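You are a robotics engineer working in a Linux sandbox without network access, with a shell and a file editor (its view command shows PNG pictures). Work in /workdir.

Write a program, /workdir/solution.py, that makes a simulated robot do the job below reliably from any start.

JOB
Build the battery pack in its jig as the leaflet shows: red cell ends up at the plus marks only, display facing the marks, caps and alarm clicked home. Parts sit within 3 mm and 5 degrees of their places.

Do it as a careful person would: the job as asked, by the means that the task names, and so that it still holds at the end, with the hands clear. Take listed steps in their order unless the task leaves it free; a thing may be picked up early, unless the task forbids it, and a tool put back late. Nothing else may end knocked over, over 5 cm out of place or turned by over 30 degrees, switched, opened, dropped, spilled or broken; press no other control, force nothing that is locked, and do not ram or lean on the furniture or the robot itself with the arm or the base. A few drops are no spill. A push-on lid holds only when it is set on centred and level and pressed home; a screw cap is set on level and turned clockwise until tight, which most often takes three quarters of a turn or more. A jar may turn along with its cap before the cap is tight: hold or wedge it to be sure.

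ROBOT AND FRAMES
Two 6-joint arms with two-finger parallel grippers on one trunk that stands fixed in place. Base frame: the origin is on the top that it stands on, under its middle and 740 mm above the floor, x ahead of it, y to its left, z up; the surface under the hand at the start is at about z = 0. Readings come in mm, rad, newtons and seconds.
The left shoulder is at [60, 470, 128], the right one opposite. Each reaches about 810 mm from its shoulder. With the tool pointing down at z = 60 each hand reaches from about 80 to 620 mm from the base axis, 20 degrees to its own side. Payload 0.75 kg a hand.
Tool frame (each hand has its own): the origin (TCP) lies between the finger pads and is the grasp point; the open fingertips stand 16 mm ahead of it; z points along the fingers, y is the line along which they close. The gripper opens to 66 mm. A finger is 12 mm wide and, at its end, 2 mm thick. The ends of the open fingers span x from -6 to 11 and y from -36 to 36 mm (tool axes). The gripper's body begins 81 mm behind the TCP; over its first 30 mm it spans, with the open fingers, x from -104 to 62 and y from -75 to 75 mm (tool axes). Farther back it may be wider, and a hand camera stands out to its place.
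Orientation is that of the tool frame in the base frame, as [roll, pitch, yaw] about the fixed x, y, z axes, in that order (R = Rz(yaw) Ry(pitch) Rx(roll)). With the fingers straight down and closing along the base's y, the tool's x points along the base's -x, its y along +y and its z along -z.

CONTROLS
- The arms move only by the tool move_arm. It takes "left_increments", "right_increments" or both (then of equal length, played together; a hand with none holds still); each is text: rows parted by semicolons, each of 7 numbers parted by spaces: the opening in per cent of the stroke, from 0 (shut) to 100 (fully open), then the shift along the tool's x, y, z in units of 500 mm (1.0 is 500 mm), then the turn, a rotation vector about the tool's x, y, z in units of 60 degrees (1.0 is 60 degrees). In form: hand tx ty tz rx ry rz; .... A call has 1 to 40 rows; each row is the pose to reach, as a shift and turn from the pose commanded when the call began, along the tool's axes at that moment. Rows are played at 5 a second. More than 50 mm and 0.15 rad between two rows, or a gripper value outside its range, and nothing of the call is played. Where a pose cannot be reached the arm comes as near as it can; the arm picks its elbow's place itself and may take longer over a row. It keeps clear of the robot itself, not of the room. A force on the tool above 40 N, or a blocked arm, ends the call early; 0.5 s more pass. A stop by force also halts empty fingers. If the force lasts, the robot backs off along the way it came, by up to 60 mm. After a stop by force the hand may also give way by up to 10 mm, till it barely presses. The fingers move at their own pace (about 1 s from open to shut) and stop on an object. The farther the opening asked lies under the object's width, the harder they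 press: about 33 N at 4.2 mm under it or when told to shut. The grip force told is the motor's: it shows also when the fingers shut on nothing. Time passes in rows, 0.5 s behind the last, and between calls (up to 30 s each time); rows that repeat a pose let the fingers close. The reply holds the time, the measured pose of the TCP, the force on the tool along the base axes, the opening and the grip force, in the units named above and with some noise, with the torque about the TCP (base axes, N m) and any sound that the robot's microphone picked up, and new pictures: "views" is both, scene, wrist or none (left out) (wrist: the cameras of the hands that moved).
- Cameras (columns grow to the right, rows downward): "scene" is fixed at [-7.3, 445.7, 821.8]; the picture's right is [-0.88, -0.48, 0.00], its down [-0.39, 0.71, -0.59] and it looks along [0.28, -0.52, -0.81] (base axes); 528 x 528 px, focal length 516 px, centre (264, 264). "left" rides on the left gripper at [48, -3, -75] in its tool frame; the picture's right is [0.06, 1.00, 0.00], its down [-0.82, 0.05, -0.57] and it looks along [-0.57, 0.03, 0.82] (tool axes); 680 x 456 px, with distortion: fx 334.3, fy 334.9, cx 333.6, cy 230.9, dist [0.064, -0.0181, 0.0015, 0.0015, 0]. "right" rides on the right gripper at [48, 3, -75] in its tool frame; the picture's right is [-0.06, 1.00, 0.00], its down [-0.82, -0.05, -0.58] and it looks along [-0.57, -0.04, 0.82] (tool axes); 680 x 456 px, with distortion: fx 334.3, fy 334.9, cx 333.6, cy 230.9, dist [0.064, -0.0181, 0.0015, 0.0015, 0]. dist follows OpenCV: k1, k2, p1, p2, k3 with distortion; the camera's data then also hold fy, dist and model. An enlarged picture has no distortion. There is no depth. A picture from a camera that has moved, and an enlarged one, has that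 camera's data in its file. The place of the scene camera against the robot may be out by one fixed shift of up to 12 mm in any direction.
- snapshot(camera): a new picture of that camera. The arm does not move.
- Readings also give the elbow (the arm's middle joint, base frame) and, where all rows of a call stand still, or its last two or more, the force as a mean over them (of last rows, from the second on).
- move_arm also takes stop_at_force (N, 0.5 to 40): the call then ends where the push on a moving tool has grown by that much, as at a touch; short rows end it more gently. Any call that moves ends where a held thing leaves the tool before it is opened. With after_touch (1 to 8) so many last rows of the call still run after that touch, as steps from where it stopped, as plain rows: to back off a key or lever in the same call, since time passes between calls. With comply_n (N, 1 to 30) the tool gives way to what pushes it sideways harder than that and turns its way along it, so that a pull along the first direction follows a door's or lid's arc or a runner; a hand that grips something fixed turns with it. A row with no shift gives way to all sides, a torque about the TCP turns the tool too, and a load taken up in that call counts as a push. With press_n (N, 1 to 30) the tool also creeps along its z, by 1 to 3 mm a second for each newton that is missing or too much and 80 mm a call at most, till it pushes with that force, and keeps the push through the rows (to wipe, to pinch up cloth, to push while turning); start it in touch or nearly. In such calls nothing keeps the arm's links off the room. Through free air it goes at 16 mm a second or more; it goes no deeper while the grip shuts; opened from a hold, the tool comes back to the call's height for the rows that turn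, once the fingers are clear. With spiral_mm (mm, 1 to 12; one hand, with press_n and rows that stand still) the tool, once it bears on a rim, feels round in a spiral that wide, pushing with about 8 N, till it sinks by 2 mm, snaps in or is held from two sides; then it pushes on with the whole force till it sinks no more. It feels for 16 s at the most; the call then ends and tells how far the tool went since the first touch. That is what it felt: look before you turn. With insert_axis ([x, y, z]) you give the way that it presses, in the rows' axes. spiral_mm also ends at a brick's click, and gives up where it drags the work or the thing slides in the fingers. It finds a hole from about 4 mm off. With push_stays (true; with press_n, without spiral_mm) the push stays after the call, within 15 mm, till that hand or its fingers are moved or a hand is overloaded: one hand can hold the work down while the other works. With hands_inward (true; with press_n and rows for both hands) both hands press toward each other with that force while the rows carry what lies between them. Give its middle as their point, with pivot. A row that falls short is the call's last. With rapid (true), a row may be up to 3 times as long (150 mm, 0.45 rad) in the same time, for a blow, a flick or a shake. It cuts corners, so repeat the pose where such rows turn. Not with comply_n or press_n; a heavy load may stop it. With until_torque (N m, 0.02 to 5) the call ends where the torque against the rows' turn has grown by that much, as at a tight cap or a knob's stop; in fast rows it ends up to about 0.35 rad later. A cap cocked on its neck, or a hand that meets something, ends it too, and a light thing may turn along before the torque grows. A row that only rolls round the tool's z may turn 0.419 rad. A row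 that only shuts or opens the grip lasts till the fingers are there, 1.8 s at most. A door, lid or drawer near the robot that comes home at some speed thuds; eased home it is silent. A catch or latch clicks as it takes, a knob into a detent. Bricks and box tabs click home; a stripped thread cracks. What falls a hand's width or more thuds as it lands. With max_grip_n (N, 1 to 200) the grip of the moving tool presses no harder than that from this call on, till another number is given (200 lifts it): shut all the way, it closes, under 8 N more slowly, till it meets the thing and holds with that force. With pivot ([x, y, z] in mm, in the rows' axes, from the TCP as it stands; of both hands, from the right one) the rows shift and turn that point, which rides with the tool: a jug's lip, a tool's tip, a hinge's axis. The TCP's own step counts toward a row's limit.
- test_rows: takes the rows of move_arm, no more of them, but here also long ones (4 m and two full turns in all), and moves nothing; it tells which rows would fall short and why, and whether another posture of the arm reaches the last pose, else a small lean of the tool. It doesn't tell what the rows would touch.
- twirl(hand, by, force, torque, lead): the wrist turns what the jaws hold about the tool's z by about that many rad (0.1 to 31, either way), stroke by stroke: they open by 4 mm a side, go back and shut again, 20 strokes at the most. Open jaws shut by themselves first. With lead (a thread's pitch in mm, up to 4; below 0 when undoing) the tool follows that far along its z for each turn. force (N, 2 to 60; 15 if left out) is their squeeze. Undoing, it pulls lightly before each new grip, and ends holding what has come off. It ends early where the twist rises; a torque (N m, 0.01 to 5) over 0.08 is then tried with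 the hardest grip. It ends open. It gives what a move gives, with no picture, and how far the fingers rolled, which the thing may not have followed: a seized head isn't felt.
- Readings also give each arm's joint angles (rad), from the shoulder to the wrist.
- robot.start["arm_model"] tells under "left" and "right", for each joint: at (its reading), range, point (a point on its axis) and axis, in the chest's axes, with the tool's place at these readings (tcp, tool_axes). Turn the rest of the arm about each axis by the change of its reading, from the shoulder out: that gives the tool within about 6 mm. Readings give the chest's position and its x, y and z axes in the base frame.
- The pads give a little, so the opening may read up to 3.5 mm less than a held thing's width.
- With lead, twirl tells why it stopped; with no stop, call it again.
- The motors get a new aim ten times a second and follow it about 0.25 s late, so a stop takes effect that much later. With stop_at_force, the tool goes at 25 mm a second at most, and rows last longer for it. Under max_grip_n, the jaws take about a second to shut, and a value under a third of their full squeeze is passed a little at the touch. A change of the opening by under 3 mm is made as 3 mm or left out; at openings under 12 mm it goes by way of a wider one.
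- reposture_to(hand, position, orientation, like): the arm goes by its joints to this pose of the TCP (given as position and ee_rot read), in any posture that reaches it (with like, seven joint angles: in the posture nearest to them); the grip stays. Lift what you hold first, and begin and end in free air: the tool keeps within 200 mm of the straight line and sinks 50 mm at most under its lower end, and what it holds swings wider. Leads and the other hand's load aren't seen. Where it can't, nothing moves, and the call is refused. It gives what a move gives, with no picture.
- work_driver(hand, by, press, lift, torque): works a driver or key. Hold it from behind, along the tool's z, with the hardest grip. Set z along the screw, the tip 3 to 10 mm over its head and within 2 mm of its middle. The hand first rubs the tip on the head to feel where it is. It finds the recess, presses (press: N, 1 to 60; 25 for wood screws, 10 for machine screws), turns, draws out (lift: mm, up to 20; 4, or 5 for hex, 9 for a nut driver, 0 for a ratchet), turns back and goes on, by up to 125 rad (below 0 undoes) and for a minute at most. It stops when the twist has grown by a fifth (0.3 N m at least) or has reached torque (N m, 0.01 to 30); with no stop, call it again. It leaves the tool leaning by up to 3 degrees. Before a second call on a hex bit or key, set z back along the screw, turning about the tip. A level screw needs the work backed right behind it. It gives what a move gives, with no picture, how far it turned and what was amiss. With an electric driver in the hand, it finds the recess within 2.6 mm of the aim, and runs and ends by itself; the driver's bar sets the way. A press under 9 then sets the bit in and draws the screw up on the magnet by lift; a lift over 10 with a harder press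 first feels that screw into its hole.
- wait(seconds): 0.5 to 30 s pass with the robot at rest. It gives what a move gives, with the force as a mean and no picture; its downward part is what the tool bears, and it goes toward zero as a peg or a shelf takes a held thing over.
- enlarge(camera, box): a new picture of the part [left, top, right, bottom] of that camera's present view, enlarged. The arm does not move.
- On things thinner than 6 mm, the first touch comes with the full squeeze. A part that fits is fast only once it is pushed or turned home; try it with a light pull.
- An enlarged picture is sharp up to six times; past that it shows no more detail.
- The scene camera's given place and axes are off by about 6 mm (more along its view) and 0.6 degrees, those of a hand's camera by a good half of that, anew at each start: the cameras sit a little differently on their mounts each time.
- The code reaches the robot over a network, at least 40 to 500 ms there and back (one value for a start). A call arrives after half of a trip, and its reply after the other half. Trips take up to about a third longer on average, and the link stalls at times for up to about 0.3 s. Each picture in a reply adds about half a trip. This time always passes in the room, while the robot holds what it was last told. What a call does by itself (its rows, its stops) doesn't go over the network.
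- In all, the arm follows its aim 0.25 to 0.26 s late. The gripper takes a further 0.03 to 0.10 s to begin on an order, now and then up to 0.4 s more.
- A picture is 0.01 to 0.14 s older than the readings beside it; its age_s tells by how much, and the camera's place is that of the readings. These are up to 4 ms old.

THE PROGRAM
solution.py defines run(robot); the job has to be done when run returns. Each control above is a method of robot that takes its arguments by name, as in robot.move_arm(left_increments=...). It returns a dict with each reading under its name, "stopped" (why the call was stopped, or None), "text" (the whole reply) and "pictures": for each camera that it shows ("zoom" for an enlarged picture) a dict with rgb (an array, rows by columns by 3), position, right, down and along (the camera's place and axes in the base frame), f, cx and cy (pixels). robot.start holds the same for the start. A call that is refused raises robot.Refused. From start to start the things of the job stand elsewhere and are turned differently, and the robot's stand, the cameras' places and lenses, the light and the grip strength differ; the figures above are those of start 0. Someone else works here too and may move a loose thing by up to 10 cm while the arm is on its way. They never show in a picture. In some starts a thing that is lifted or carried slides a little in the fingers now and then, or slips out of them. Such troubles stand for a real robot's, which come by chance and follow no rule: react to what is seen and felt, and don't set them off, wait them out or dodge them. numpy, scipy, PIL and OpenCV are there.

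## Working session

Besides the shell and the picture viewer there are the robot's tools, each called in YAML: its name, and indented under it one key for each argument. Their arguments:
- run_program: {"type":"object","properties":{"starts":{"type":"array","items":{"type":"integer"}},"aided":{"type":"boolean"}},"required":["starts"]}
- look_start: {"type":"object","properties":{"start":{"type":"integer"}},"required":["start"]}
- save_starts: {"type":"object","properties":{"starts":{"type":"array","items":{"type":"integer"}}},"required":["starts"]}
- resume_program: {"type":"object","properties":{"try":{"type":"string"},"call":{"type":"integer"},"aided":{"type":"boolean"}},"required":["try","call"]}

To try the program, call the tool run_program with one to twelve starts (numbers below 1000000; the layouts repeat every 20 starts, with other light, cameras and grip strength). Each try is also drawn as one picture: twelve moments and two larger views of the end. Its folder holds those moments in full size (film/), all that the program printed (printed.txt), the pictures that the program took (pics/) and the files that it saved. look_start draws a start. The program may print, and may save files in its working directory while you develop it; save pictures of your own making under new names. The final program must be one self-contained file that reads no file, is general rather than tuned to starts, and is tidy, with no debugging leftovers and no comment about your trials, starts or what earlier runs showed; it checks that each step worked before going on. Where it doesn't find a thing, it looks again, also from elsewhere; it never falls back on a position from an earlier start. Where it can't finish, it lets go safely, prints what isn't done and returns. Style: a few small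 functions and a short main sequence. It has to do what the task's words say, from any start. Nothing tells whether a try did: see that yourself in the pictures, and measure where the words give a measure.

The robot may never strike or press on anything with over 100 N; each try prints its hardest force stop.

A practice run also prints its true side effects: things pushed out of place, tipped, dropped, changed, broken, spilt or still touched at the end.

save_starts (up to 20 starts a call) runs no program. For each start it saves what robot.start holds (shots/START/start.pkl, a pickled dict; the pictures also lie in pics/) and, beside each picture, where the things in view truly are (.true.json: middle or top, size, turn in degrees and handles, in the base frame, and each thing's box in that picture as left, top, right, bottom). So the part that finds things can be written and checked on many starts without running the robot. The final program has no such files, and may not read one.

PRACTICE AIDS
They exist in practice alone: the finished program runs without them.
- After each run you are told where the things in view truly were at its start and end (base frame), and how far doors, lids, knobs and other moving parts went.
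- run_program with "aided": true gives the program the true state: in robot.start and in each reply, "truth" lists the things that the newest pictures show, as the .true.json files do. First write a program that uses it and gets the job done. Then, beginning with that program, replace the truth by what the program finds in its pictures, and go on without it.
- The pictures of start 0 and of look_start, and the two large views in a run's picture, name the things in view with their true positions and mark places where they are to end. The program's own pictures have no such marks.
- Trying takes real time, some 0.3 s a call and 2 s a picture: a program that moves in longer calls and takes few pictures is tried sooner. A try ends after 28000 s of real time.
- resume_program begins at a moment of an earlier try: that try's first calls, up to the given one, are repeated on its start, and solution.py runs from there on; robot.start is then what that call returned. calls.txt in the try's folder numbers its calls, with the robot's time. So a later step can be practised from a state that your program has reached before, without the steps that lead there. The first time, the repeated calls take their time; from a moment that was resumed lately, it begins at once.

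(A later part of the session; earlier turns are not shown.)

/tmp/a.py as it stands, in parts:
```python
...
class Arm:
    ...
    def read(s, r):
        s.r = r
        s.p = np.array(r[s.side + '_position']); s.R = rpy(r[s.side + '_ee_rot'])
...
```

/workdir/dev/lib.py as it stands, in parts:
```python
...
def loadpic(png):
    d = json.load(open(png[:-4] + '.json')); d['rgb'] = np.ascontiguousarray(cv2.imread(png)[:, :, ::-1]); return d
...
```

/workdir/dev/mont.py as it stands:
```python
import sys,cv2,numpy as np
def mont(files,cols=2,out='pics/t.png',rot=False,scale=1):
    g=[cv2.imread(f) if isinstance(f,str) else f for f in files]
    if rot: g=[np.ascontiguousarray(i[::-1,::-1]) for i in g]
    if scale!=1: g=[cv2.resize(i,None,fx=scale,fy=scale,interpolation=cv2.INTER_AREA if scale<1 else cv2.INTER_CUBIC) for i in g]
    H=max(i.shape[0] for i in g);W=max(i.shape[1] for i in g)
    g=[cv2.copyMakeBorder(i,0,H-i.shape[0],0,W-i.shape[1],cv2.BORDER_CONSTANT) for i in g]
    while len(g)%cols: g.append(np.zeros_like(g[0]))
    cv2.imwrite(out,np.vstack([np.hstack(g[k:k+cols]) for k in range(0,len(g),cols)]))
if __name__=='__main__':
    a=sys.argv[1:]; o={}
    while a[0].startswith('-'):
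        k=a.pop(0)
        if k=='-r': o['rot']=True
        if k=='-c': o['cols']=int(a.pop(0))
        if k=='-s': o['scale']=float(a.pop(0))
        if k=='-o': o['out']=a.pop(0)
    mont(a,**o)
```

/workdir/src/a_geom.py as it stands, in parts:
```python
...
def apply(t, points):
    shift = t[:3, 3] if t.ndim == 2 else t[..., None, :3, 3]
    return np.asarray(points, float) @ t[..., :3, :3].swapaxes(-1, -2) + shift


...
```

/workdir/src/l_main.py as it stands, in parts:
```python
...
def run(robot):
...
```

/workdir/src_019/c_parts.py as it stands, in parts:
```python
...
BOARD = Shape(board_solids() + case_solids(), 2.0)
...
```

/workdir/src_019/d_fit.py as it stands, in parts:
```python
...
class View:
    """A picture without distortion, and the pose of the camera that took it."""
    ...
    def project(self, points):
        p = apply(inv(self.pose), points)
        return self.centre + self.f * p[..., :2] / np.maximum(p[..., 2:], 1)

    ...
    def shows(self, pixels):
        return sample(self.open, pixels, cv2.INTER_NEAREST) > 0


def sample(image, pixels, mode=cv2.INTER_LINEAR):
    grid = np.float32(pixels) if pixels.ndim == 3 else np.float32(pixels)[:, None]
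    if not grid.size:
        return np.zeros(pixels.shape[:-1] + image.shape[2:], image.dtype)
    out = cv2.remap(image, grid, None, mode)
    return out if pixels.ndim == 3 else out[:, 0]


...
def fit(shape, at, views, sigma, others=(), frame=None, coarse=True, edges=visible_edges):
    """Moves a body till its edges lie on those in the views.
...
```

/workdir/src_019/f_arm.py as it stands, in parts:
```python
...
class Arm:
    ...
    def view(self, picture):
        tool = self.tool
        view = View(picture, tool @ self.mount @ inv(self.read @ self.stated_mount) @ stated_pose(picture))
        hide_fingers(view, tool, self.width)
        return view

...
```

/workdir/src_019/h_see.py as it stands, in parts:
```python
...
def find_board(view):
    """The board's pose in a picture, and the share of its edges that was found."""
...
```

run_program:
  starts: [200,201,203,205,207,211,212,216,217,219]

```text
start 200: the program ran to its end; ended at 1562 s after 1214 calls; force stops 0; side effects: none; picture: runs/019_start200/film.png
truly, at the start (base frame, mm): battery cell middle [265.0, 207.0, 44.0], turned -90.0 degrees; battery cell middle [265.0, 117.0, 44.0], turned -65.0 degrees; battery cell middle [397.0, 176.0, 44.0], turned 27.0 degrees; battery cell middle [265.0, 162.0, 44.0], turned -15.0 degrees; battery cell middle [379.0, 113.0, 44.0], turned 44.0 degrees; battery cell middle [325.0, 207.0, 44.0], turned 35.0 degrees; cell spacer middle [165.0, 83.0, 8.0], turned 80.0 degrees; contact board middle [423.0, -137.0, 27.0], turned -90.0 degrees; lock cap middle [201.0, -141.0, 16.0], turned 89.0 degrees; lock cap middle [210.0, -204.0, 16.0], turned 16.0 degrees; socket cap middle [258.0, -297.0, 16.0], turned 159.0 degrees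; voltage alarm middle [285.0, -215.0, 25.0], turned -90.0 degrees; cell case middle [282.0, -25.0, 52.0], turned -90.0 degrees; green project board middle [327.0, -25.0, 12.0], turned -90.0 degrees; blue club t-shirt middle [342.0, 426.0, 39.0], its own corners (two of the hem, then the upper outer ends) [[346.0, 507.0, 6.0], [365.0, 431.0, 5.0], [243.0, 410.0, 5.0], [415.0, 487.0, 7.0]], the middle of its top edge [289.0, 334.0, 6.0], 17% lying open; shirt tub middle [332.0, 435.0, 43.0], turned -180.0 degrees
truly, at the end (base frame, mm): battery cell middle [283.0, -62.0, 48.0], turned -36.0 degrees; battery cell middle [283.0, -37.0, 48.0], turned -40.0 degrees; battery cell middle [283.0, -12.0, 48.0], turned -96.0 degrees; battery cell middle [283.0, 13.0, 48.0], turned -173.0 degrees; battery cell middle [283.0, 38.0, 48.0], turned 131.0 degrees; cell spacer middle [283.0, -25.0, 75.0], turned 90.0 degrees; contact board middle [283.0, -25.0, 92.0], turned -90.0 degrees; lock cap middle [283.0, -108.0, 94.0], turned 131.0 degrees; lock cap middle [282.0, 59.0, 94.0], turned 117.0 degrees; socket cap middle [282.0, 15.0, 102.0], turned 90.0 degrees; voltage alarm middle [283.0, -57.0, 102.0], turned -90.0 degrees; blue club t-shirt middle [342.0, 426.0, 39.0], its own corners (two of the hem, then the upper outer ends) [[346.0, 507.0, 6.0], [365.0, 431.0, 5.0], [243.0, 410.0, 5.0], [415.0, 487.0, 7.0]], the middle of its top edge [289.0, 334.0, 6.0], 17% lying open; shirt tub middle [332.0, 435.0, 43.0], turned -180.0 degrees; landing pad middle [308.0, -463.0, 24.0], its own corners [[316.0, -469.0, 1.0], [233.0, -375.0, 10.0], [296.0, -412.0, 90.0], [411.0, -577.0, 1.0]], 19% lying open; cell case middle [282.0, -25.0, 52.0], turned -90.0 degrees
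The pack is built.

start 201: the program ran to its end; ended at 1644 s after 1296 calls; force stops 0; side effects: none; picture: runs/019_start201/film.png
truly, at the start (base frame, mm): battery cell middle [298.0, 274.0, 35.0], turned 23.0 degrees; battery cell middle [265.0, 117.0, 44.0], turned -65.0 degrees; battery cell middle [427.0, 174.0, 44.0], turned -16.0 degrees; battery cell middle [265.0, 162.0, 44.0], turned -15.0 degrees; battery cell middle [389.0, 146.0, 44.0], turned -94.0 degrees; battery cell middle [325.0, 207.0, 44.0], turned 35.0 degrees; cell spacer middle [307.0, -304.0, 15.0], turned 176.0 degrees; contact board middle [423.0, -137.0, 27.0], turned -90.0 degrees; lock cap middle [91.0, -157.0, 7.0], turned -120.0 degrees; lock cap middle [88.0, -92.0, 7.0], turned 106.0 degrees; socket cap middle [128.0, -249.0, 7.0], turned -11.0 degrees; voltage alarm middle [265.0, -183.0, 16.0], turned 60.0 degrees; cell case middle [282.0, -25.0, 52.0], turned -90.0 degrees; green project board middle [327.0, -25.0, 12.0], turned -90.0 degrees; battery pack leaflet middle [589.0, -48.0, 133.0], turned -94.0 degrees; blue club t-shirt middle [342.0, 426.0, 39.0], its own corners (two of the hem, then the upper outer ends) [[346.0, 507.0, 6.0], [365.0, 431.0, 5.0], [243.0, 410.0, 5.0], [415.0, 487.0, 7.0]], the middle of its top edge [289.0, 334.0, 6.0], 17% lying open
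truly, at the end (base frame, mm): battery cell middle [283.0, 38.0, 48.0], turned 57.0 degrees; battery cell middle [283.0, 13.0, 48.0], turned -113.0 degrees; battery cell middle [283.0, -12.0, 48.0], turned 45.0 degrees; battery cell middle [283.0, -37.0, 48.0], turned -59.0 degrees; battery cell middle [283.0, -62.0, 48.0], turned -13.0 degrees; battery cell middle [283.0, -87.0, 48.0], turned 79.0 degrees; cell spacer middle [283.0, -24.0, 75.0], turned 90.0 degrees; contact board middle [283.0, -24.0, 92.0], turned -90.0 degrees; lock cap middle [283.0, 59.0, 94.0], turned 119.0 degrees; lock cap middle [283.0, -108.0, 94.0], turned 50.0 degrees; socket cap middle [283.0, 16.0, 102.0], turned 90.0 degrees; voltage alarm middle [283.0, -56.0, 102.0], turned -89.0 degrees; blue club t-shirt middle [342.0, 426.0, 39.0], its own corners (two of the hem, then the upper outer ends) [[346.0, 507.0, 6.0], [365.0, 431.0, 5.0], [243.0, 410.0, 5.0], [415.0, 487.0, 7.0]], the middle of its top edge [289.0, 334.0, 6.0], 17% lying open; landing pad middle [308.0, -463.0, 24.0], its own corners [[316.0, -469.0, 1.0], [233.0, -375.0, 10.0], [296.0, -412.0, 90.0], [411.0, -577.0, 1.0]], 19% lying open; shirt tub middle [332.0, 435.0, 43.0], turned -180.0 degrees
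The pack is built.

start 203: the program ran to its end; ended at 1821 s after 1096 calls; force stops 0; side effects: none; picture: runs/019_start203/film.png
truly, at the start (base frame, mm): battery cell middle [252.0, 245.0, 44.0], turned -25.0 degrees; battery cell middle [265.0, 117.0, 44.0], turned -65.0 degrees; battery cell middle [325.0, 162.0, 44.0], turned -40.0 degrees; battery cell middle [265.0, 162.0, 44.0], turned -15.0 degrees; battery cell middle [371.0, 71.0, 44.0], turned -175.0 degrees; battery cell middle [325.0, 207.0, 44.0], turned 35.0 degrees; cell spacer middle [347.0, -228.0, 21.0], turned 102.0 degrees; contact board middle [380.0, -43.0, 24.0], turned 50.0 degrees; lock cap middle [204.0, -172.0, 16.0], turned 28.0 degrees; lock cap middle [81.0, -166.0, 7.0], turned -24.0 degrees; socket cap middle [222.0, -233.0, 16.0], turned -122.0 degrees; voltage alarm middle [310.0, -197.0, 16.0], turned -78.0 degrees; cell case middle [282.0, -25.0, 52.0], turned -90.0 degrees; green project board middle [327.0, -25.0, 12.0], turned -90.0 degrees; battery pack leaflet middle [593.0, -38.0, 133.0], turned -84.0 degrees; blue club t-shirt middle [342.0, 426.0, 39.0], its own corners (two of the hem, then the upper outer ends) [[347.0, 507.0, 6.0], [365.0, 431.0, 5.0], [244.0, 410.0, 5.0], [415.0, 487.0, 7.0]], the middle of its top edge [289.0, 334.0, 6.0], 17% lying open
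truly, at the end (base frame, mm): battery cell middle [282.0, -63.0, 48.0], turned 66.0 degrees; battery cell middle [282.0, -87.0, 48.0], turned 176.0 degrees; battery cell middle [282.0, -13.0, 48.0], turned 0.0 degrees; battery cell middle [282.0, 12.0, 48.0], turned -91.0 degrees; battery cell middle [283.0, 37.0, 48.0], turned -76.0 degrees; battery cell middle [282.0, -38.0, 48.0], turned 81.0 degrees; cell spacer middle [282.0, -25.0, 75.0], turned -90.0 degrees; contact board middle [282.0, -24.0, 92.0], turned -90.0 degrees; lock cap middle [282.0, -108.0, 94.0], turned 42.0 degrees; lock cap middle [282.0, 59.0, 94.0], turned 54.0 degrees; socket cap middle [282.0, 16.0, 102.0], turned 90.0 degrees; voltage alarm middle [282.0, -56.0, 102.0], turned -90.0 degrees; blue club t-shirt middle [342.0, 426.0, 39.0], its own corners (two of the hem, then the upper outer ends) [[347.0, 507.0, 6.0], [365.0, 431.0, 5.0], [244.0, 410.0, 5.0], [415.0, 487.0, 7.0]], the middle of its top edge [289.0, 334.0, 6.0], 17% lying open; landing pad middle [307.0, -463.0, 24.0], its own corners [[316.0, -469.0, 1.0], [233.0, -375.0, 10.0], [296.0, -412.0, 90.0], [411.0, -577.0, 1.0]], 19% lying open; shirt tub middle [332.0, 435.0, 43.0], turned 180.0 degrees; cell case middle [282.0, -25.0, 52.0], turned -90.0 degrees
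The pack is built.

start 205: the program ran to its end; ended at 2061 s after 1349 calls; force stops 0; side effects: none; picture: runs/019_start205/film.png
truly, at the start (base frame, mm): battery cell middle [212.0, 244.0, 44.0], turned -1.0 degrees; battery cell middle [265.0, 167.0, 44.0], turned -65.0 degrees; battery cell middle [366.0, 187.0, 44.0], turned -95.0 degrees; battery cell middle [265.0, 212.0, 44.0], turned -15.0 degrees; battery cell middle [321.0, 100.0, 44.0], turned -179.0 degrees; battery cell middle [325.0, 257.0, 44.0], turned 35.0 degrees; cell spacer middle [364.0, -230.0, 17.0], turned -171.0 degrees; contact board middle [423.0, -87.0, 27.0], turned -90.0 degrees; lock cap middle [228.0, -22.0, 16.0], turned 31.0 degrees; lock cap middle [108.0, -66.0, 7.0], turned -47.0 degrees; socket cap middle [97.0, -155.0, 7.0], turned 53.0 degrees; voltage alarm middle [256.0, -93.0, 16.0], turned -15.0 degrees; cell case middle [282.0, 25.0, 52.0], turned -90.0 degrees; green project board middle [327.0, 25.0, 12.0], turned -90.0 degrees; blue club t-shirt middle [342.0, 476.0, 39.0], its own corners (two of the hem, then the upper outer ends) [[347.0, 557.0, 6.0], [365.0, 481.0, 5.0], [244.0, 460.0, 5.0], [415.0, 537.0, 7.0]], the middle of its top edge [289.0, 384.0, 6.0], 17% lying open; battery pack leaflet middle [580.0, 27.0, 133.0], turned -92.0 degrees
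truly, at the end (base frame, mm): battery cell middle [283.0, -11.0, 48.0], turned -9.0 degrees; battery cell middle [283.0, -37.0, 48.0], turned -69.0 degrees; battery cell middle [283.0, 38.0, 48.0], turned -59.0 degrees; battery cell middle [283.0, 14.0, 48.0], turned -30.0 degrees; battery cell middle [283.0, 88.0, 48.0], turned 85.0 degrees; battery cell middle [283.0, 63.0, 48.0], turned -53.0 degrees; cell spacer middle [283.0, 26.0, 75.0], turned -90.0 degrees; contact board middle [283.0, 26.0, 92.0], turned -90.0 degrees; lock cap middle [283.0, 109.0, 94.0], turned -78.0 degrees; lock cap middle [283.0, -58.0, 94.0], turned -91.0 degrees; socket cap middle [283.0, 66.0, 102.0], turned 90.0 degrees; voltage alarm middle [283.0, -6.0, 102.0], turned -90.0 degrees; landing pad middle [307.0, -413.0, 24.0], its own corners [[316.0, -419.0, 1.0], [233.0, -325.0, 10.0], [296.0, -362.0, 90.0], [411.0, -527.0, 1.0]], 19% lying open; blue club t-shirt middle [342.0, 476.0, 39.0], its own corners (two of the hem, then the upper outer ends) [[347.0, 557.0, 6.0], [365.0, 481.0, 5.0], [244.0, 460.0, 5.0], [415.0, 537.0, 7.0]], the middle of its top edge [289.0, 384.0, 6.0], 17% lying open; shirt tub middle [332.0, 485.0, 43.0], turned 180.0 degrees; cell case middle [283.0, 26.0, 52.0], turned -90.0 degrees
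Trying again: the lock cap is not where it was.
The pack is built.

start 207: the program ran to its end; ended at 1618 s after 1205 calls; force stops 0; side effects: none; picture: runs/019_start207/film.png
truly, at the start (base frame, mm): battery cell middle [80.0, 246.0, 35.0], turned -116.0 degrees; battery cell middle [265.0, 117.0, 44.0], turned -65.0 degrees; battery cell middle [325.0, 162.0, 44.0], turned -40.0 degrees; battery cell middle [265.0, 162.0, 44.0], turned -15.0 degrees; battery cell middle [312.0, 91.0, 44.0], turned 16.0 degrees; battery cell middle [325.0, 207.0, 44.0], turned 35.0 degrees; cell spacer middle [384.0, 110.0, 17.0], turned -97.0 degrees; contact board middle [423.0, -137.0, 27.0], turned -90.0 degrees; lock cap middle [42.0, -67.0, 7.0], turned 71.0 degrees; lock cap middle [65.0, -196.0, 7.0], turned -137.0 degrees; socket cap middle [257.0, -246.0, 16.0], turned -70.0 degrees; voltage alarm middle [274.0, -181.0, 16.0], turned 26.0 degrees; cell case middle [282.0, -25.0, 52.0], turned -90.0 degrees; green project board middle [327.0, -25.0, 12.0], turned -90.0 degrees; blue club t-shirt middle [342.0, 426.0, 39.0], its own corners (two of the hem, then the upper outer ends) [[347.0, 507.0, 6.0], [365.0, 431.0, 5.0], [244.0, 410.0, 5.0], [415.0, 487.0, 7.0]], the middle of its top edge [289.0, 334.0, 6.0], 17% lying open; shirt tub middle [332.0, 435.0, 43.0], turned 180.0 degrees
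truly, at the end (base frame, mm): battery cell middle [282.0, -62.0, 48.0], turned 158.0 degrees; battery cell middle [282.0, -37.0, 48.0], turned -65.0 degrees; battery cell middle [282.0, 37.0, 48.0], turned -49.0 degrees; battery cell middle [282.0, 12.0, 48.0], turned 62.0 degrees; battery cell middle [282.0, -12.0, 48.0], turned 26.0 degrees; battery cell middle [282.0, -87.0, 48.0], turned 70.0 degrees; cell spacer middle [282.0, -25.0, 75.0], turned -90.0 degrees; contact board middle [282.0, -24.0, 92.0], turned -90.0 degrees; lock cap middle [282.0, -108.0, 94.0], turned 42.0 degrees; lock cap middle [282.0, 59.0, 94.0], turned -31.0 degrees; socket cap middle [282.0, 16.0, 102.0], turned 91.0 degrees; voltage alarm middle [282.0, -56.0, 102.0], turned -90.0 degrees; blue club t-shirt middle [342.0, 426.0, 39.0], its own corners (two of the hem, then the upper outer ends) [[347.0, 507.0, 6.0], [365.0, 431.0, 5.0], [244.0, 410.0, 5.0], [415.0, 487.0, 7.0]], the middle of its top edge [289.0, 334.0, 6.0], 17% lying open; landing pad middle [307.0, -463.0, 24.0], its own corners [[316.0, -469.0, 1.0], [233.0, -375.0, 10.0], [296.0, -412.0, 90.0], [411.0, -577.0, 1.0]], 19% lying open; shirt tub middle [332.0, 435.0, 43.0], turned 180.0 degrees; cell case middle [282.0, -25.0, 52.0], turned -90.0 degrees
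Trying again: the left arm was stopped (stopped in row 1 (left hand): the held thing left the tool; the commanded pose is now the measured one).
The pack is built.

start 211: the program ran to its end; ended at 1859 s after 1200 calls; force stops 0; side effects: none; picture: runs/019_start211/film.png
truly, at the start (base frame, mm): battery cell middle [209.0, 206.0, 44.0], turned 18.0 degrees; battery cell middle [265.0, 117.0, 44.0], turned -65.0 degrees; battery cell middle [386.0, 182.0, 44.0], turned 101.0 degrees; battery cell middle [265.0, 162.0, 44.0], turned -15.0 degrees; battery cell middle [393.0, 89.0, 44.0], turned 117.0 degrees; battery cell middle [325.0, 207.0, 44.0], turned 35.0 degrees; cell spacer middle [158.0, -106.0, 13.0], turned -62.0 degrees; contact board middle [423.0, -137.0, 27.0], turned -90.0 degrees; lock cap middle [290.0, -175.0, 16.0], turned 13.0 degrees; lock cap middle [255.0, -210.0, 16.0], turned -30.0 degrees; socket cap middle [160.0, -258.0, 7.0], turned 38.0 degrees; voltage alarm middle [313.0, -233.0, 16.0], turned 79.0 degrees; cell case middle [282.0, -25.0, 52.0], turned -90.0 degrees; green project board middle [327.0, -25.0, 12.0], turned -90.0 degrees; battery pack leaflet middle [594.0, -13.0, 133.0], turned -86.0 degrees; blue club t-shirt middle [342.0, 426.0, 39.0], its own corners (two of the hem, then the upper outer ends) [[346.0, 507.0, 6.0], [365.0, 431.0, 5.0], [243.0, 410.0, 5.0], [415.0, 487.0, 7.0]], the middle of its top edge [289.0, 334.0, 6.0], 17% lying open
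truly, at the end (base frame, mm): battery cell middle [283.0, -12.0, 48.0], turned -132.0 degrees; battery cell middle [283.0, -88.0, 48.0], turned 173.0 degrees; battery cell middle [283.0, -62.0, 48.0], turned -51.0 degrees; battery cell middle [283.0, 12.0, 48.0], turned -38.0 degrees; battery cell middle [283.0, 37.0, 48.0], turned -150.0 degrees; battery cell middle [283.0, -37.0, 48.0], turned 48.0 degrees; cell spacer middle [282.0, -25.0, 75.0], turned 90.0 degrees; contact board middle [282.0, -25.0, 92.0], turned -90.0 degrees; lock cap middle [282.0, -109.0, 94.0], turned -6.0 degrees; lock cap middle [282.0, 58.0, 94.0], turned -71.0 degrees; socket cap middle [282.0, 15.0, 102.0], turned 90.0 degrees; voltage alarm middle [282.0, -57.0, 102.0], turned -90.0 degrees; blue club t-shirt middle [342.0, 426.0, 39.0], its own corners (two of the hem, then the upper outer ends) [[346.0, 507.0, 6.0], [365.0, 431.0, 5.0], [243.0, 410.0, 5.0], [415.0, 487.0, 7.0]], the middle of its top edge [289.0, 334.0, 6.0], 17% lying open; shirt tub middle [332.0, 435.0, 43.0], turned -180.0 degrees; landing pad middle [308.0, -463.0, 24.0], its own corners [[316.0, -469.0, 1.0], [233.0, -375.0, 10.0], [296.0, -412.0, 90.0], [411.0, -577.0, 1.0]], 19% lying open; cell case middle [282.0, -25.0, 52.0], turned -90.0 degrees
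The pack is built.

start 212: the program ran to its end; ended at 1584 s after 1082 calls; force stops 0; side effects: none; picture: runs/019_start212/film.png
truly, at the start (base frame, mm): battery cell middle [153.0, 154.0, 35.0], turned 153.0 degrees; battery cell middle [265.0, 67.0, 44.0], turned -65.0 degrees; battery cell middle [393.0, 99.0, 44.0], turned -73.0 degrees; battery cell middle [265.0, 112.0, 44.0], turned -15.0 degrees; battery cell middle [394.0, 60.0, 44.0], turned 97.0 degrees; battery cell middle [325.0, 157.0, 44.0], turned 35.0 degrees; cell spacer middle [363.0, -187.0, 26.0], turned -90.0 degrees; contact board middle [302.0, -367.0, 14.0], turned 171.0 degrees; lock cap middle [209.0, -152.0, 16.0], turned -19.0 degrees; lock cap middle [163.0, -216.0, 7.0], turned -14.0 degrees; socket cap middle [113.0, -210.0, 7.0], turned -73.0 degrees; voltage alarm middle [315.0, -199.0, 16.0], turned 3.0 degrees; cell case middle [282.0, -75.0, 52.0], turned -90.0 degrees; green project board middle [327.0, -75.0, 12.0], turned -90.0 degrees; battery pack leaflet middle [595.0, -103.0, 133.0], turned -95.0 degrees; landing pad middle [308.0, -513.0, 24.0], its own corners [[316.0, -519.0, 1.0], [233.0, -425.0, 10.0], [296.0, -462.0, 90.0], [411.0, -627.0, 1.0]], 19% lying open
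truly, at the end (base frame, mm): battery cell middle [283.0, -113.0, 48.0], turned 94.0 degrees; battery cell middle [283.0, -138.0, 48.0], turned 100.0 degrees; battery cell middle [283.0, -63.0, 48.0], turned -20.0 degrees; battery cell middle [283.0, -88.0, 48.0], turned -92.0 degrees; battery cell middle [283.0, -13.0, 48.0], turned 63.0 degrees; battery cell middle [283.0, -38.0, 48.0], turned -55.0 degrees; cell spacer middle [283.0, -75.0, 75.0], turned -90.0 degrees; contact board middle [283.0, -75.0, 92.0], turned -90.0 degrees; lock cap middle [283.0, -159.0, 94.0], turned 65.0 degrees; lock cap middle [283.0, 8.0, 94.0], turned 105.0 degrees; socket cap middle [283.0, -35.0, 102.0], turned 90.0 degrees; voltage alarm middle [283.0, -107.0, 102.0], turned -89.0 degrees; blue club t-shirt middle [342.0, 376.0, 39.0], its own corners (two of the hem, then the upper outer ends) [[346.0, 457.0, 6.0], [365.0, 381.0, 5.0], [244.0, 360.0, 5.0], [415.0, 437.0, 7.0]], the middle of its top edge [289.0, 284.0, 6.0], 17% lying open; shirt tub middle [332.0, 385.0, 43.0], turned -180.0 degrees; landing pad middle [308.0, -513.0, 24.0], its own corners [[316.0, -519.0, 1.0], [233.0, -425.0, 10.0], [296.0, -462.0, 90.0], [411.0, -627.0, 1.0]], 19% lying open; cell case middle [283.0, -75.0, 52.0], turned -90.0 degrees
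The pack is built.

start 216: the program ran to its end; ended at 2286 s after 1451 calls; force stops 0; side effects: none; picture: runs/019_start216/film.png
truly, at the start (base frame, mm): battery cell middle [302.0, 335.0, 10.0], turned 0.0 degrees; battery cell middle [265.0, 167.0, 44.0], turned -65.0 degrees; battery cell middle [373.0, 185.0, 44.0], turned 13.0 degrees; battery cell middle [265.0, 212.0, 44.0], turned -15.0 degrees; battery cell middle [412.0, 150.0, 44.0], turned 167.0 degrees; battery cell middle [325.0, 257.0, 44.0], turned 35.0 degrees; cell spacer middle [368.0, -23.0, 25.0], turned 98.0 degrees; contact board middle [423.0, -87.0, 27.0], turned -90.0 degrees; lock cap middle [238.0, -52.0, 16.0], turned 146.0 degrees; lock cap middle [183.0, -69.0, 7.0], turned -141.0 degrees; socket cap middle [248.0, -229.0, 16.0], turned 86.0 degrees; voltage alarm middle [308.0, -147.0, 16.0], turned -58.0 degrees; cell case middle [282.0, 25.0, 52.0], turned -90.0 degrees; green project board middle [327.0, 25.0, 12.0], turned -90.0 degrees; blue club t-shirt middle [342.0, 478.0, 39.0], its own corners (two of the hem, then the upper outer ends) [[347.0, 559.0, 6.0], [365.0, 483.0, 5.0], [243.0, 462.0, 5.0], [415.0, 539.0, 7.0]], the middle of its top edge [289.0, 386.0, 6.0], 17% lying open; battery pack leaflet middle [588.0, 36.0, 133.0], turned -83.0 degrees
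truly, at the end (base frame, mm): battery cell middle [283.0, 88.0, 48.0], turned -131.0 degrees; battery cell middle [283.0, 63.0, 48.0], turned 7.0 degrees; battery cell middle [283.0, -12.0, 48.0], turned 98.0 degrees; battery cell middle [283.0, 13.0, 48.0], turned 131.0 degrees; battery cell middle [283.0, 38.0, 48.0], turned 17.0 degrees; battery cell middle [283.0, -37.0, 48.0], turned -56.0 degrees; cell spacer middle [283.0, 25.0, 75.0], turned 90.0 degrees; contact board middle [283.0, 26.0, 92.0], turned -90.0 degrees; lock cap middle [283.0, -58.0, 94.0], turned -125.0 degrees; lock cap middle [283.0, 109.0, 94.0], turned 129.0 degrees; socket cap middle [283.0, 66.0, 102.0], turned 90.0 degrees; voltage alarm middle [283.0, -6.0, 102.0], turned -90.0 degrees; blue club t-shirt middle [342.0, 478.0, 39.0], its own corners (two of the hem, then the upper outer ends) [[347.0, 559.0, 6.0], [365.0, 483.0, 5.0], [243.0, 462.0, 5.0], [415.0, 539.0, 7.0]], the middle of its top edge [289.0, 386.0, 6.0], 17% lying open; landing pad middle [307.0, -413.0, 24.0], its own corners [[316.0, -419.0, 1.0], [233.0, -325.0, 10.0], [296.0, -362.0, 90.0], [411.0, -527.0, 1.0]], 19% lying open; shirt tub middle [332.0, 488.0, 43.0], turned 180.0 degrees; cell case middle [283.0, 25.0, 52.0], turned -90.0 degrees
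The pack is built.

start 217: the program ran to its end; ended at 1771 s after 1288 calls; force stops 0; side effects: none; picture: runs/019_start217/film.png
truly, at the start (base frame, mm): battery cell middle [226.0, 208.0, 44.0], turned 140.0 degrees; battery cell middle [265.0, 117.0, 44.0], turned -65.0 degrees; battery cell middle [325.0, 162.0, 44.0], turned -40.0 degrees; battery cell middle [265.0, 162.0, 44.0], turned -15.0 degrees; battery cell middle [399.0, 100.0, 44.0], turned 14.0 degrees; battery cell middle [325.0, 207.0, 44.0], turned 35.0 degrees; cell spacer middle [363.0, -137.0, 26.0], turned -90.0 degrees; contact board middle [423.0, -137.0, 27.0], turned -90.0 degrees; lock cap middle [229.0, -109.0, 16.0], turned -76.0 degrees; lock cap middle [133.0, -125.0, 7.0], turned 2.0 degrees; socket cap middle [231.0, -296.0, 16.0], turned -143.0 degrees; voltage alarm middle [312.0, -235.0, 16.0], turned -71.0 degrees; cell case middle [282.0, -25.0, 52.0], turned -90.0 degrees; green project board middle [327.0, -25.0, 12.0], turned -90.0 degrees; battery pack leaflet middle [573.0, -44.0, 133.0], turned -88.0 degrees; blue club t-shirt middle [342.0, 426.0, 39.0], its own corners (two of the hem, then the upper outer ends) [[346.0, 507.0, 6.0], [365.0, 431.0, 5.0], [243.0, 410.0, 5.0], [415.0, 487.0, 7.0]], the middle of its top edge [289.0, 334.0, 6.0], 17% lying open
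truly, at the end (base frame, mm): battery cell middle [283.0, -62.0, 48.0], turned 176.0 degrees; battery cell middle [283.0, -87.0, 48.0], turned 95.0 degrees; battery cell middle [283.0, 38.0, 48.0], turned -125.0 degrees; battery cell middle [283.0, -37.0, 48.0], turned 4.0 degrees; battery cell middle [283.0, -12.0, 48.0], turned -108.0 degrees; battery cell middle [282.0, 13.0, 48.0], turned 15.0 degrees; cell spacer middle [282.0, -24.0, 75.0], turned -90.0 degrees; contact board middle [283.0, -25.0, 92.0], turned -90.0 degrees; lock cap middle [283.0, -108.0, 94.0], turned -81.0 degrees; lock cap middle [282.0, 59.0, 94.0], turned -148.0 degrees; socket cap middle [283.0, 15.0, 102.0], turned 90.0 degrees; voltage alarm middle [283.0, -57.0, 102.0], turned -90.0 degrees; blue club t-shirt middle [342.0, 426.0, 39.0], its own corners (two of the hem, then the upper outer ends) [[346.0, 507.0, 6.0], [365.0, 431.0, 5.0], [243.0, 410.0, 5.0], [415.0, 487.0, 7.0]], the middle of its top edge [289.0, 334.0, 6.0], 17% lying open; shirt tub middle [332.0, 435.0, 43.0], turned -180.0 degrees; landing pad middle [308.0, -463.0, 24.0], its own corners [[316.0, -469.0, 1.0], [233.0, -375.0, 10.0], [296.0, -412.0, 90.0], [411.0, -577.0, 1.0]], 19% lying open; cell case middle [282.0, -24.0, 52.0], turned -90.0 degrees
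Trying again: the fingers missed the lock cap.
The pack is built.

start 219: the program ran to its end; ended at 2197 s after 1508 calls; force stops 0; side effects: none; picture: runs/019_start219/film.png
truly, at the start (base frame, mm): battery cell middle [204.0, 280.0, 35.0], turned -91.0 degrees; battery cell middle [265.0, 117.0, 44.0], turned -65.0 degrees; battery cell middle [325.0, 162.0, 44.0], turned -40.0 degrees; battery cell middle [265.0, 162.0, 44.0], turned -15.0 degrees; battery cell middle [325.0, 117.0, 44.0], turned 10.0 degrees; battery cell middle [325.0, 207.0, 44.0], turned 35.0 degrees; cell spacer middle [205.0, -28.0, 17.0], turned -97.0 degrees; contact board middle [381.0, 68.0, 18.0], turned -99.0 degrees; lock cap middle [117.0, -144.0, 7.0], turned 34.0 degrees; lock cap middle [265.0, -229.0, 16.0], turned 13.0 degrees; socket cap middle [147.0, -283.0, 7.0], turned 22.0 degrees; voltage alarm middle [308.0, -228.0, 16.0], turned -106.0 degrees; cell case middle [282.0, -25.0, 52.0], turned -90.0 degrees; green project board middle [327.0, -25.0, 12.0], turned -90.0 degrees; battery pack leaflet middle [583.0, 1.0, 133.0], turned -88.0 degrees; blue club t-shirt middle [342.0, 426.0, 39.0], its own corners (two of the hem, then the upper outer ends) [[346.0, 507.0, 6.0], [365.0, 431.0, 5.0], [243.0, 410.0, 5.0], [415.0, 487.0, 7.0]], the middle of its top edge [289.0, 334.0, 6.0], 17% lying open
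truly, at the end (base frame, mm): battery cell middle [282.0, 37.0, 48.0], turned -74.0 degrees; battery cell middle [282.0, -88.0, 48.0], turned 114.0 degrees; battery cell middle [282.0, -13.0, 48.0], turned -51.0 degrees; battery cell middle [282.0, -38.0, 48.0], turned -75.0 degrees; battery cell middle [282.0, -63.0, 48.0], turned 40.0 degrees; battery cell middle [282.0, 12.0, 48.0], turned -89.0 degrees; cell spacer middle [282.0, -25.0, 75.0], turned -90.0 degrees; contact board middle [281.0, -26.0, 92.0], turned -90.0 degrees; lock cap middle [282.0, -109.0, 94.0], turned 156.0 degrees; lock cap middle [282.0, 58.0, 94.0], turned 101.0 degrees; socket cap middle [281.0, 14.0, 102.0], turned 90.0 degrees; voltage alarm middle [281.0, -58.0, 102.0], turned -90.0 degrees; blue club t-shirt middle [342.0, 426.0, 39.0], its own corners (two of the hem, then the upper outer ends) [[346.0, 507.0, 6.0], [365.0, 431.0, 5.0], [243.0, 410.0, 5.0], [415.0, 487.0, 7.0]], the middle of its top edge [289.0, 334.0, 6.0], 17% lying open; shirt tub middle [332.0, 435.0, 43.0], turned -180.0 degrees; landing pad middle [308.0, -463.0, 24.0], its own corners [[316.0, -469.0, 1.0], [233.0, -375.0, 10.0], [296.0, -412.0, 90.0], [411.0, -577.0, 1.0]], 19% lying open; cell case middle [282.0, -25.0, 52.0], turned -90.0 degrees
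Trying again: the place is out of reach.
The pack is built.
```

```bash
cd /workdir; cat dev/marks.py; python dev/marks.py runs/019*; ls runs/019_start207; for n in 205 207 217 219; do echo == $n; cat runs/019_start$n/printed.txt; done; head -5 runs/019_start207/calls.txt | cut -c1-300
```

```text
"""python dev/marks.py run... -> /tmp/m.png: the marked side of the pack, rectified from a late wrist picture."""
exec(open('/workdir/dev/lib.py').read())
def job(run):
    P=sorted(glob.glob(run+'/pics/*.png'),key=lambda f:int(os.path.basename(f).split('_')[0]))
    board=find_board(View(loadpic([f for f in P if 'scene' in f][1])))[0]
    yy,zz=np.meshgrid(np.arange(105,-105,-0.5),np.arange(130,10,-0.5)); face=np.dstack([0*yy-14.2,yy,zz]); best=(-1,np.zeros(yy.shape+(3,),np.uint8),'')
    W=[f for f in P if f.endswith(('left.png','right.png'))]; tried=0
    for k,f in list(enumerate(W))[::-1]:
        v=View(loadpic(f)); eye=apply(inv(board),v.eye); facing=-unit(eye-(0,0,60))[0]
        if facing<0.35 or v.shows(v.project(apply(board,face[::10,::10]))).mean()<0.9: continue
        at=board
        for s in ([10,10,10,2.5,2.5,2.5],[4,4,4,1,1,1]): at,share,_=fit(BOARD,at,[v],s,(),v.pose)
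        im=sample(v.rgb,v.project(apply(at,face)))[:,:,::-1]
        red=((im[:,:,2].astype(int)-im[:,:,1]>40)[185:220]).mean()
        sc=(share>0.4)*(red>0.01)*(facing+2*k/len(W)); tried+=1
        if sc>best[0]: best=(sc,np.ascontiguousarray(im),os.path.basename(f))
        if tried>=6 and best[0]>0: break
    cv2.putText(best[1],run.split('start')[-1]+' '+best[2],(3,14),0,0.5,(0,0,0),2); return best[1]
import multiprocessing as mp
with mp.get_context('fork').Pool(2) as P: ims=P.map(job,sys.argv[1:])
while len(ims)%4: ims.append(0*ims[0])
cv2.imwrite('/tmp/m.png',np.vstack([np.hstack(ims[i:i+4]) for i in range(0,len(ims),4)]))
calls.txt
film
film.png
pics
printed.txt
solution.py
== 205
Trying again: the lock cap is not where it was.
The pack is built.
== 207
Trying again: the left arm was stopped (stopped in row 1 (left hand): the held thing left the tool; the commanded pose is now the measured one).
The pack is built.
== 217
Trying again: the fingers missed the lock cap.
The pack is built.
== 219
Trying again: the place is out of reach.
The pack is built.
1 4.5 s move_arm
2 5.8 s move_arm
3 6.5 s move_arm
4 11.2 s move_arm
5 12.6 s move_armmultiprocessing.pool.RemoteTraceback: 
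"""
Traceback (most recent call last):
  File "/workdir/dev/marks.py", line 5, in job
    board=find_board(View(loadpic([f for f in P if 'scene' in f][1])))[0]
                                  ~~~~~~~~~~~~~~~~~~~~~~~~~~~~~~^^^
IndexError: list index out of range
"""

The above exception was the direct cause of the following exception:

Traceback (most recent call last):
  File "/workdir/dev/marks.py", line 20, in <module>
    with mp.get_context('fork').Pool(2) as P: ims=P.map(job,sys.argv[1:])
                                                  ~~~~~^^^^^^^^^^^^^^^^^^
IndexError: list index out of range
```

View /tmp/m.png

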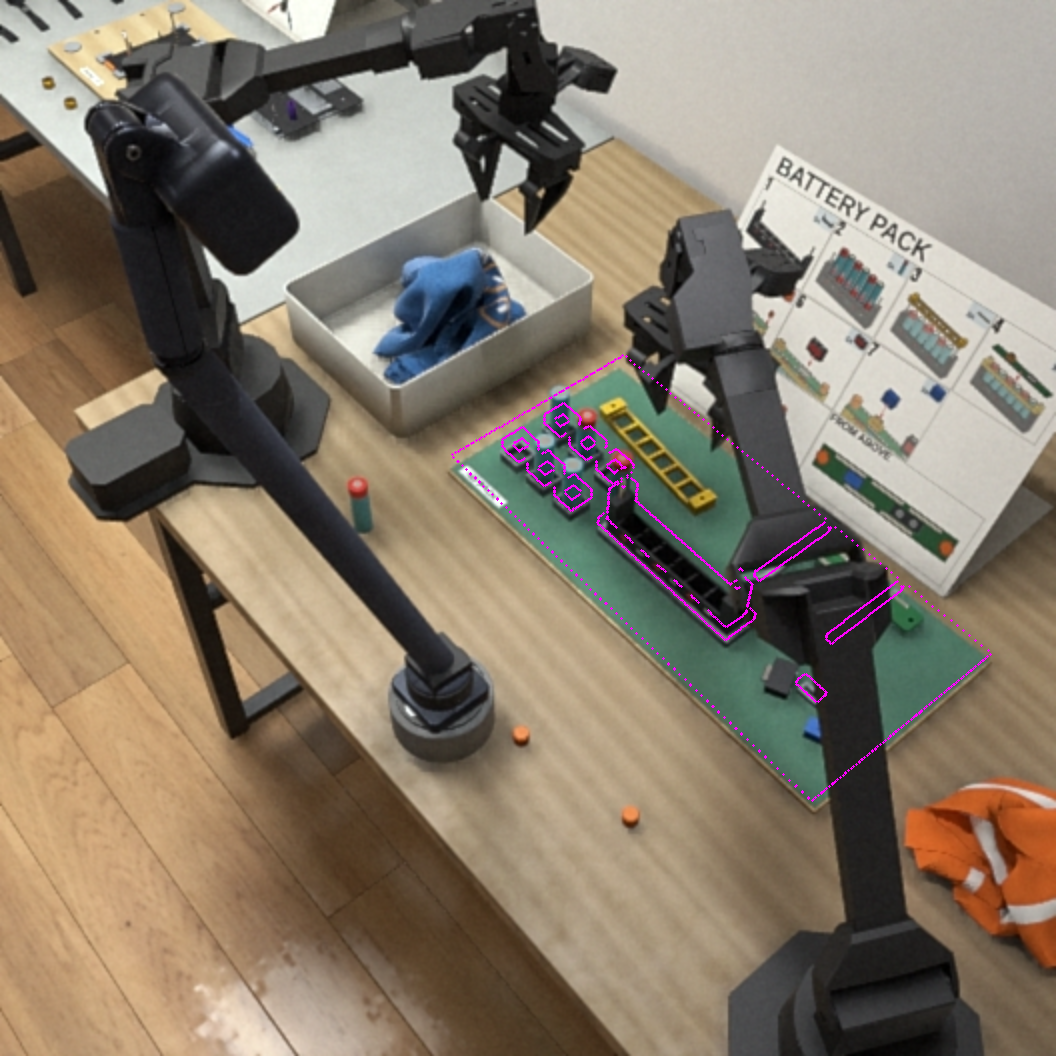

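```bash
cd /workdir; sed -i "s/if 'scene' in f\]\[1\]/if 'scene' in f][-1]/" dev/marks.py; python dev/marks.py runs/019*; ls runs/019_start207/pics | grep png | tr '\n' ' '; cat dev/m.py
```

```text
000_left.png 000_right.png 000_scene.png 004_left.png 008_left.png 012_left.png 016_left.png 020_left.png 022_left.png 025_left.png 031_left.png 039_right.png 042_right.png 046_right.png 050_right.png 054_right.png 056_right.png 059_right.png 066_right.png 074_left.png 075_zoom.png 1018_zoom.png 1041_right.png 1042_zoom.png 104_left.png 105_zoom.png 1079_right.png 1082_right.png 1083_zoom.png 1087_right.png 1088_zoom.png 1090_right.png 1102_zoom.png 1130_right.png 1131_zoom.png 1132_zoom.png 1168_right.png 1171_right.png 1172_zoom.png 1174_right.png 1175_zoom.png 1177_right.png 1190_zoom.png 1220_right.png 1221_zoom.png 1222_zoom.png 159_zoom.png 169_left.png 170_zoom.png 173_left.png 174_zoom.png 202_left.png 204_zoom.png 256_zoom.png 259_left.png 260_zoom.png 290_left.png 291_zoom.png 346_zoom.png 349_left.png 355_zoom.png 384_left.png 385_zoom.png 436_zoom.png 438_left.png 439_zoom.png 464_left.png 465_zoom.png 517_zoom.png 521_left.png 522_zoom.png 549_left.png 550_zoom.png 599_zoom.png 607_left.png 620_zoom.png 653_scene.png 655_left.png 658_left.png 660_left.png 662_left.png 664_left.png 666_left.png 668_left.png 673_left.png 679_right.png 682_right.png 684_right.png 686_right.png 689_right.png 691_right.png 693_right.png 695_right.png 699_left.png 702_left.png 705_left.png 718_zoom.png 745_left.png 746_zoom.png 799_zoom.png 805_right.png 817_zoom.png 844_right.png 845_zoom.png 846_zoom.png 887_zoom.png 890_right.png 893_right.png 894_zoom.png 897_right.png 898_zoom.png 901_right.png 915_zoom.png 939_right.png 940_zoom.png 983_right.png 986_right.png 987_zoom.png 989_right.png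 990_zoom.png 993_right.png """python dev/m.py cols width run n n n run n n ... -> /tmp/m.png"""
import sys, cv2, numpy as np, os
cols, w = int(sys.argv[1]), int(sys.argv[2]); ims=[]
for a in sys.argv[3:]:
    if a.isdigit() or os.path.isfile(a):
        im=cv2.imread(a if os.path.isfile(a) else '/workdir/runs/%s/show%03d.jpg'%(run,int(a)))
        ims.append(cv2.resize(im,(w,int(w*im.shape[0]/im.shape[1])),interpolation=cv2.INTER_AREA))
    else: run=a
h=max(i.shape[0] for i in ims); ims=[np.pad(i,((0,h-i.shape[0]),(0,0),(0,0))) for i in ims]
while len(ims)%cols: ims.append(0*ims[0])
cv2.imwrite('/tmp/m.png',np.vstack([np.hstack(ims[i:i+cols]) for i in range(0,len(ims),cols)]))
```

View /tmp/m.png

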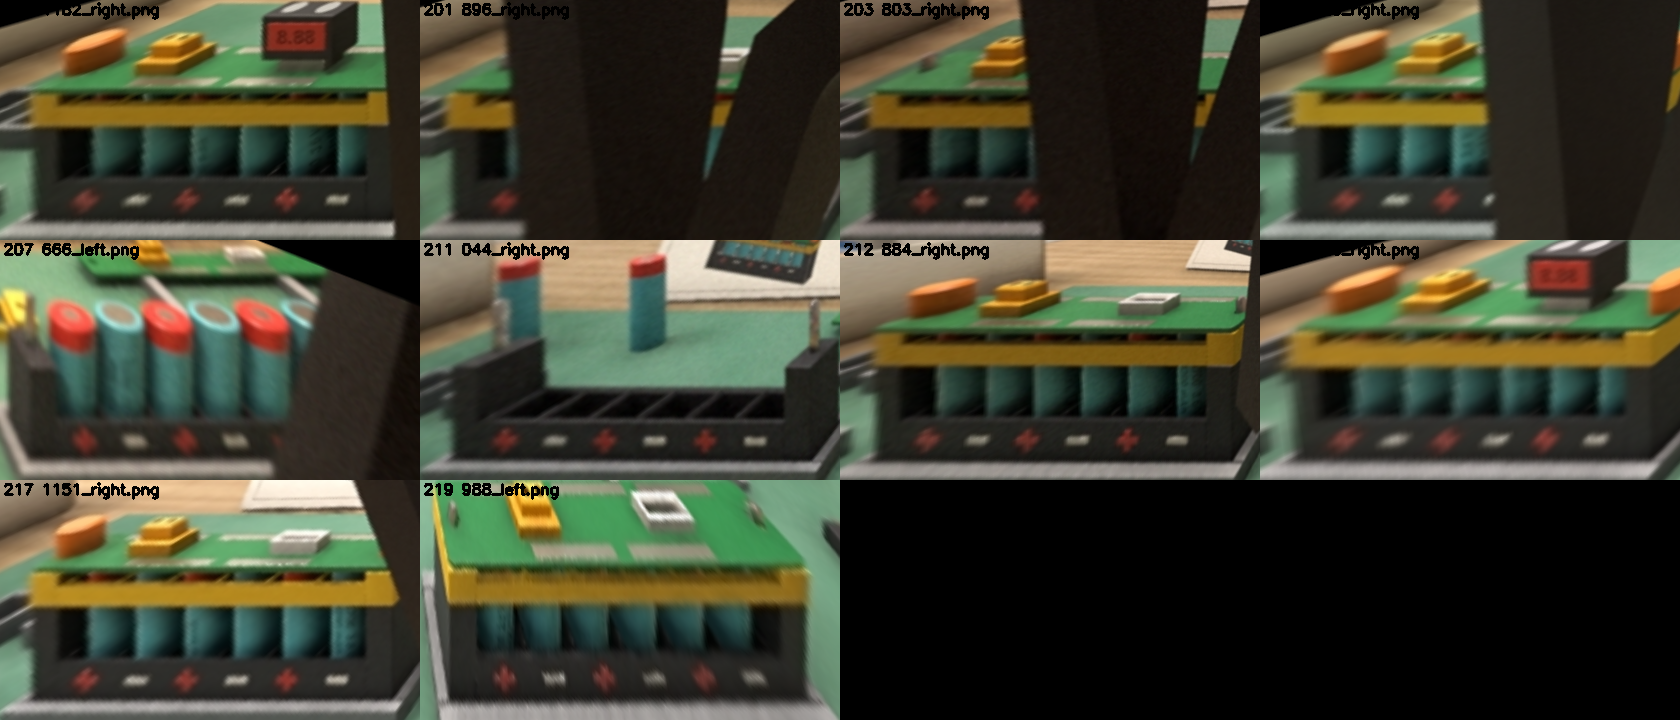

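```bash
cd /workdir; cat > dev/poles.py <<'EOF'
"""python dev/poles.py run... -> /tmp/m.png: the six cell tops before the spacer goes on, and the end view."""
exec(open('/workdir/dev/lib.py').read())
def job(run):
    P=sorted(glob.glob(run+'/pics/*.png'),key=lambda f:int(os.path.basename(f).split('_')[0]))
    board=find_board(View(loadpic([f for f in P if 'scene' in f][-1])))[0]
    yy,xx=np.meshgrid(np.arange(115,-115,-0.6),np.arange(35,-45,-0.6)); top=np.dstack([xx,yy,0*xx+83]); best=(-1,np.zeros(yy.shape+(3,),np.uint8),'')
    W=[f for f in P if f.endswith(('left.png','right.png'))]
    cand=[]
    for f in W:
        if not 450<int(os.path.basename(f).split('_')[0])<1300: continue
        v=View(loadpic(f)); px=v.project(apply(board,top))
        if v.shows(px[::8,::8]).mean()<0.8: continue
        im=sample(v.rgb,px).astype(int); r,g,b=im.transpose(2,0,1)
        red=((r-g>60)&(abs(g-b)<30)).mean(); dark=(im.max(2)<60).mean()
        cand.append((red,f))
    for red,f in sorted(cand)[::-1][:7]:
        v=View(loadpic(f)); at=board
        for s in ([10,10,10,2.5,2.5,2.5],[4,4,4,1,1,1]): at,share,_=fit(BOARD,at,[v],s,(),v.pose)
        im=sample(v.rgb,v.project(apply(at,top)))
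        pts=np.array([(x,(k-2.5)*25+y,83) for k in range(6) for x,y in ((7.5,0),(-7.5,0),(0,7.5),(0,-7.5))])
        c=sample(v.rgb,v.project(apply(at,pts))).astype(int)
        ok=((c[:,0]-c[:,1]>50)&(abs(c[:,1]-c[:,2])<35))|((c[:,2]-c[:,0]>-15)&(c.min(1)>70))
        sc=ok.mean()+0.0001*int(os.path.basename(f).split('_')[0])
        if sc>best[0]: best=(sc,np.ascontiguousarray(im[:,:,::-1]),os.path.basename(f))
    cv2.putText(best[1],run.split('start')[-1]+' '+best[2],(3,14),0,0.5,(255,255,255),2); return best[1]
import multiprocessing as mp
with mp.get_context('fork').Pool(2) as P: ims=P.map(job,sys.argv[1:])
while len(ims)%3: ims.append(0*ims[0])
cv2.imwrite('/tmp/m.png',np.vstack([np.hstack(ims[i:i+3]) for i in range(0,len(ims),3)]))
EOF
python dev/poles.py runs/019*; ls runs/019_start207/film
```

```text
00_0s.png
01_39s.png
02_100s.png
03_179s.png
04_248s.png
05_415s.png
06_572s.png
07_856s.png
08_1006s.png
09_1174s.png
10_1453s.png
11_1618s.png
```

View /tmp/m.png

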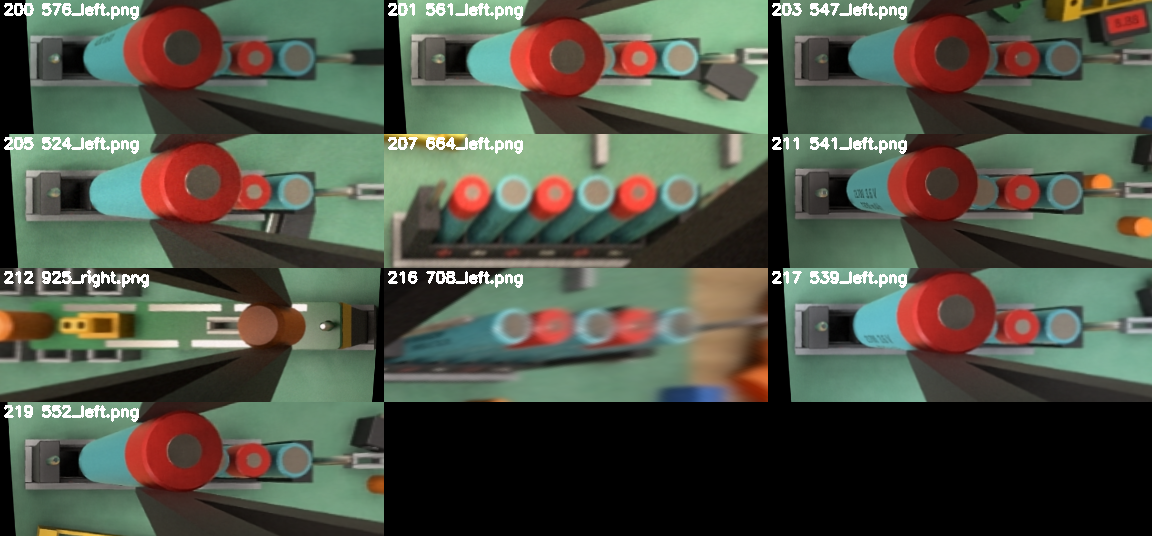

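```bash
cd /workdir; cat > dev/poles.py <<'EOF'
"""python dev/poles.py run... -> /tmp/m.png: the close-up after seating each cell, one row a run."""
import sys, glob, os, cv2, numpy as np
rows=[]
for run in sys.argv[1:]:
    P=sorted(glob.glob(run+'/pics/*.png'),key=lambda f:int(os.path.basename(f).split('_')[0]))
    n=[int(os.path.basename(f).split('_')[0]) for f in P]
    S=[P[i] for i in range(1,len(P)) if 'zoom' in P[i] and 'zoom' in P[i-1] and n[i]-n[i-1]>22][:7]
    ims=[cv2.resize(cv2.imread(f),(210,141),interpolation=cv2.INTER_AREA) for f in S]
    for im,f in zip(ims,S): cv2.putText(im,run.split('start')[-1]+' '+os.path.basename(f).split('_')[0],(3,14),0,0.5,(255,255,255),2)
    rows.append(np.hstack(ims+[0*ims[0]]*(7-len(ims))))
cv2.imwrite('/tmp/m.png',np.vstack(rows))
EOF
python dev/poles.py runs/019*
```

```text
(no output)
```

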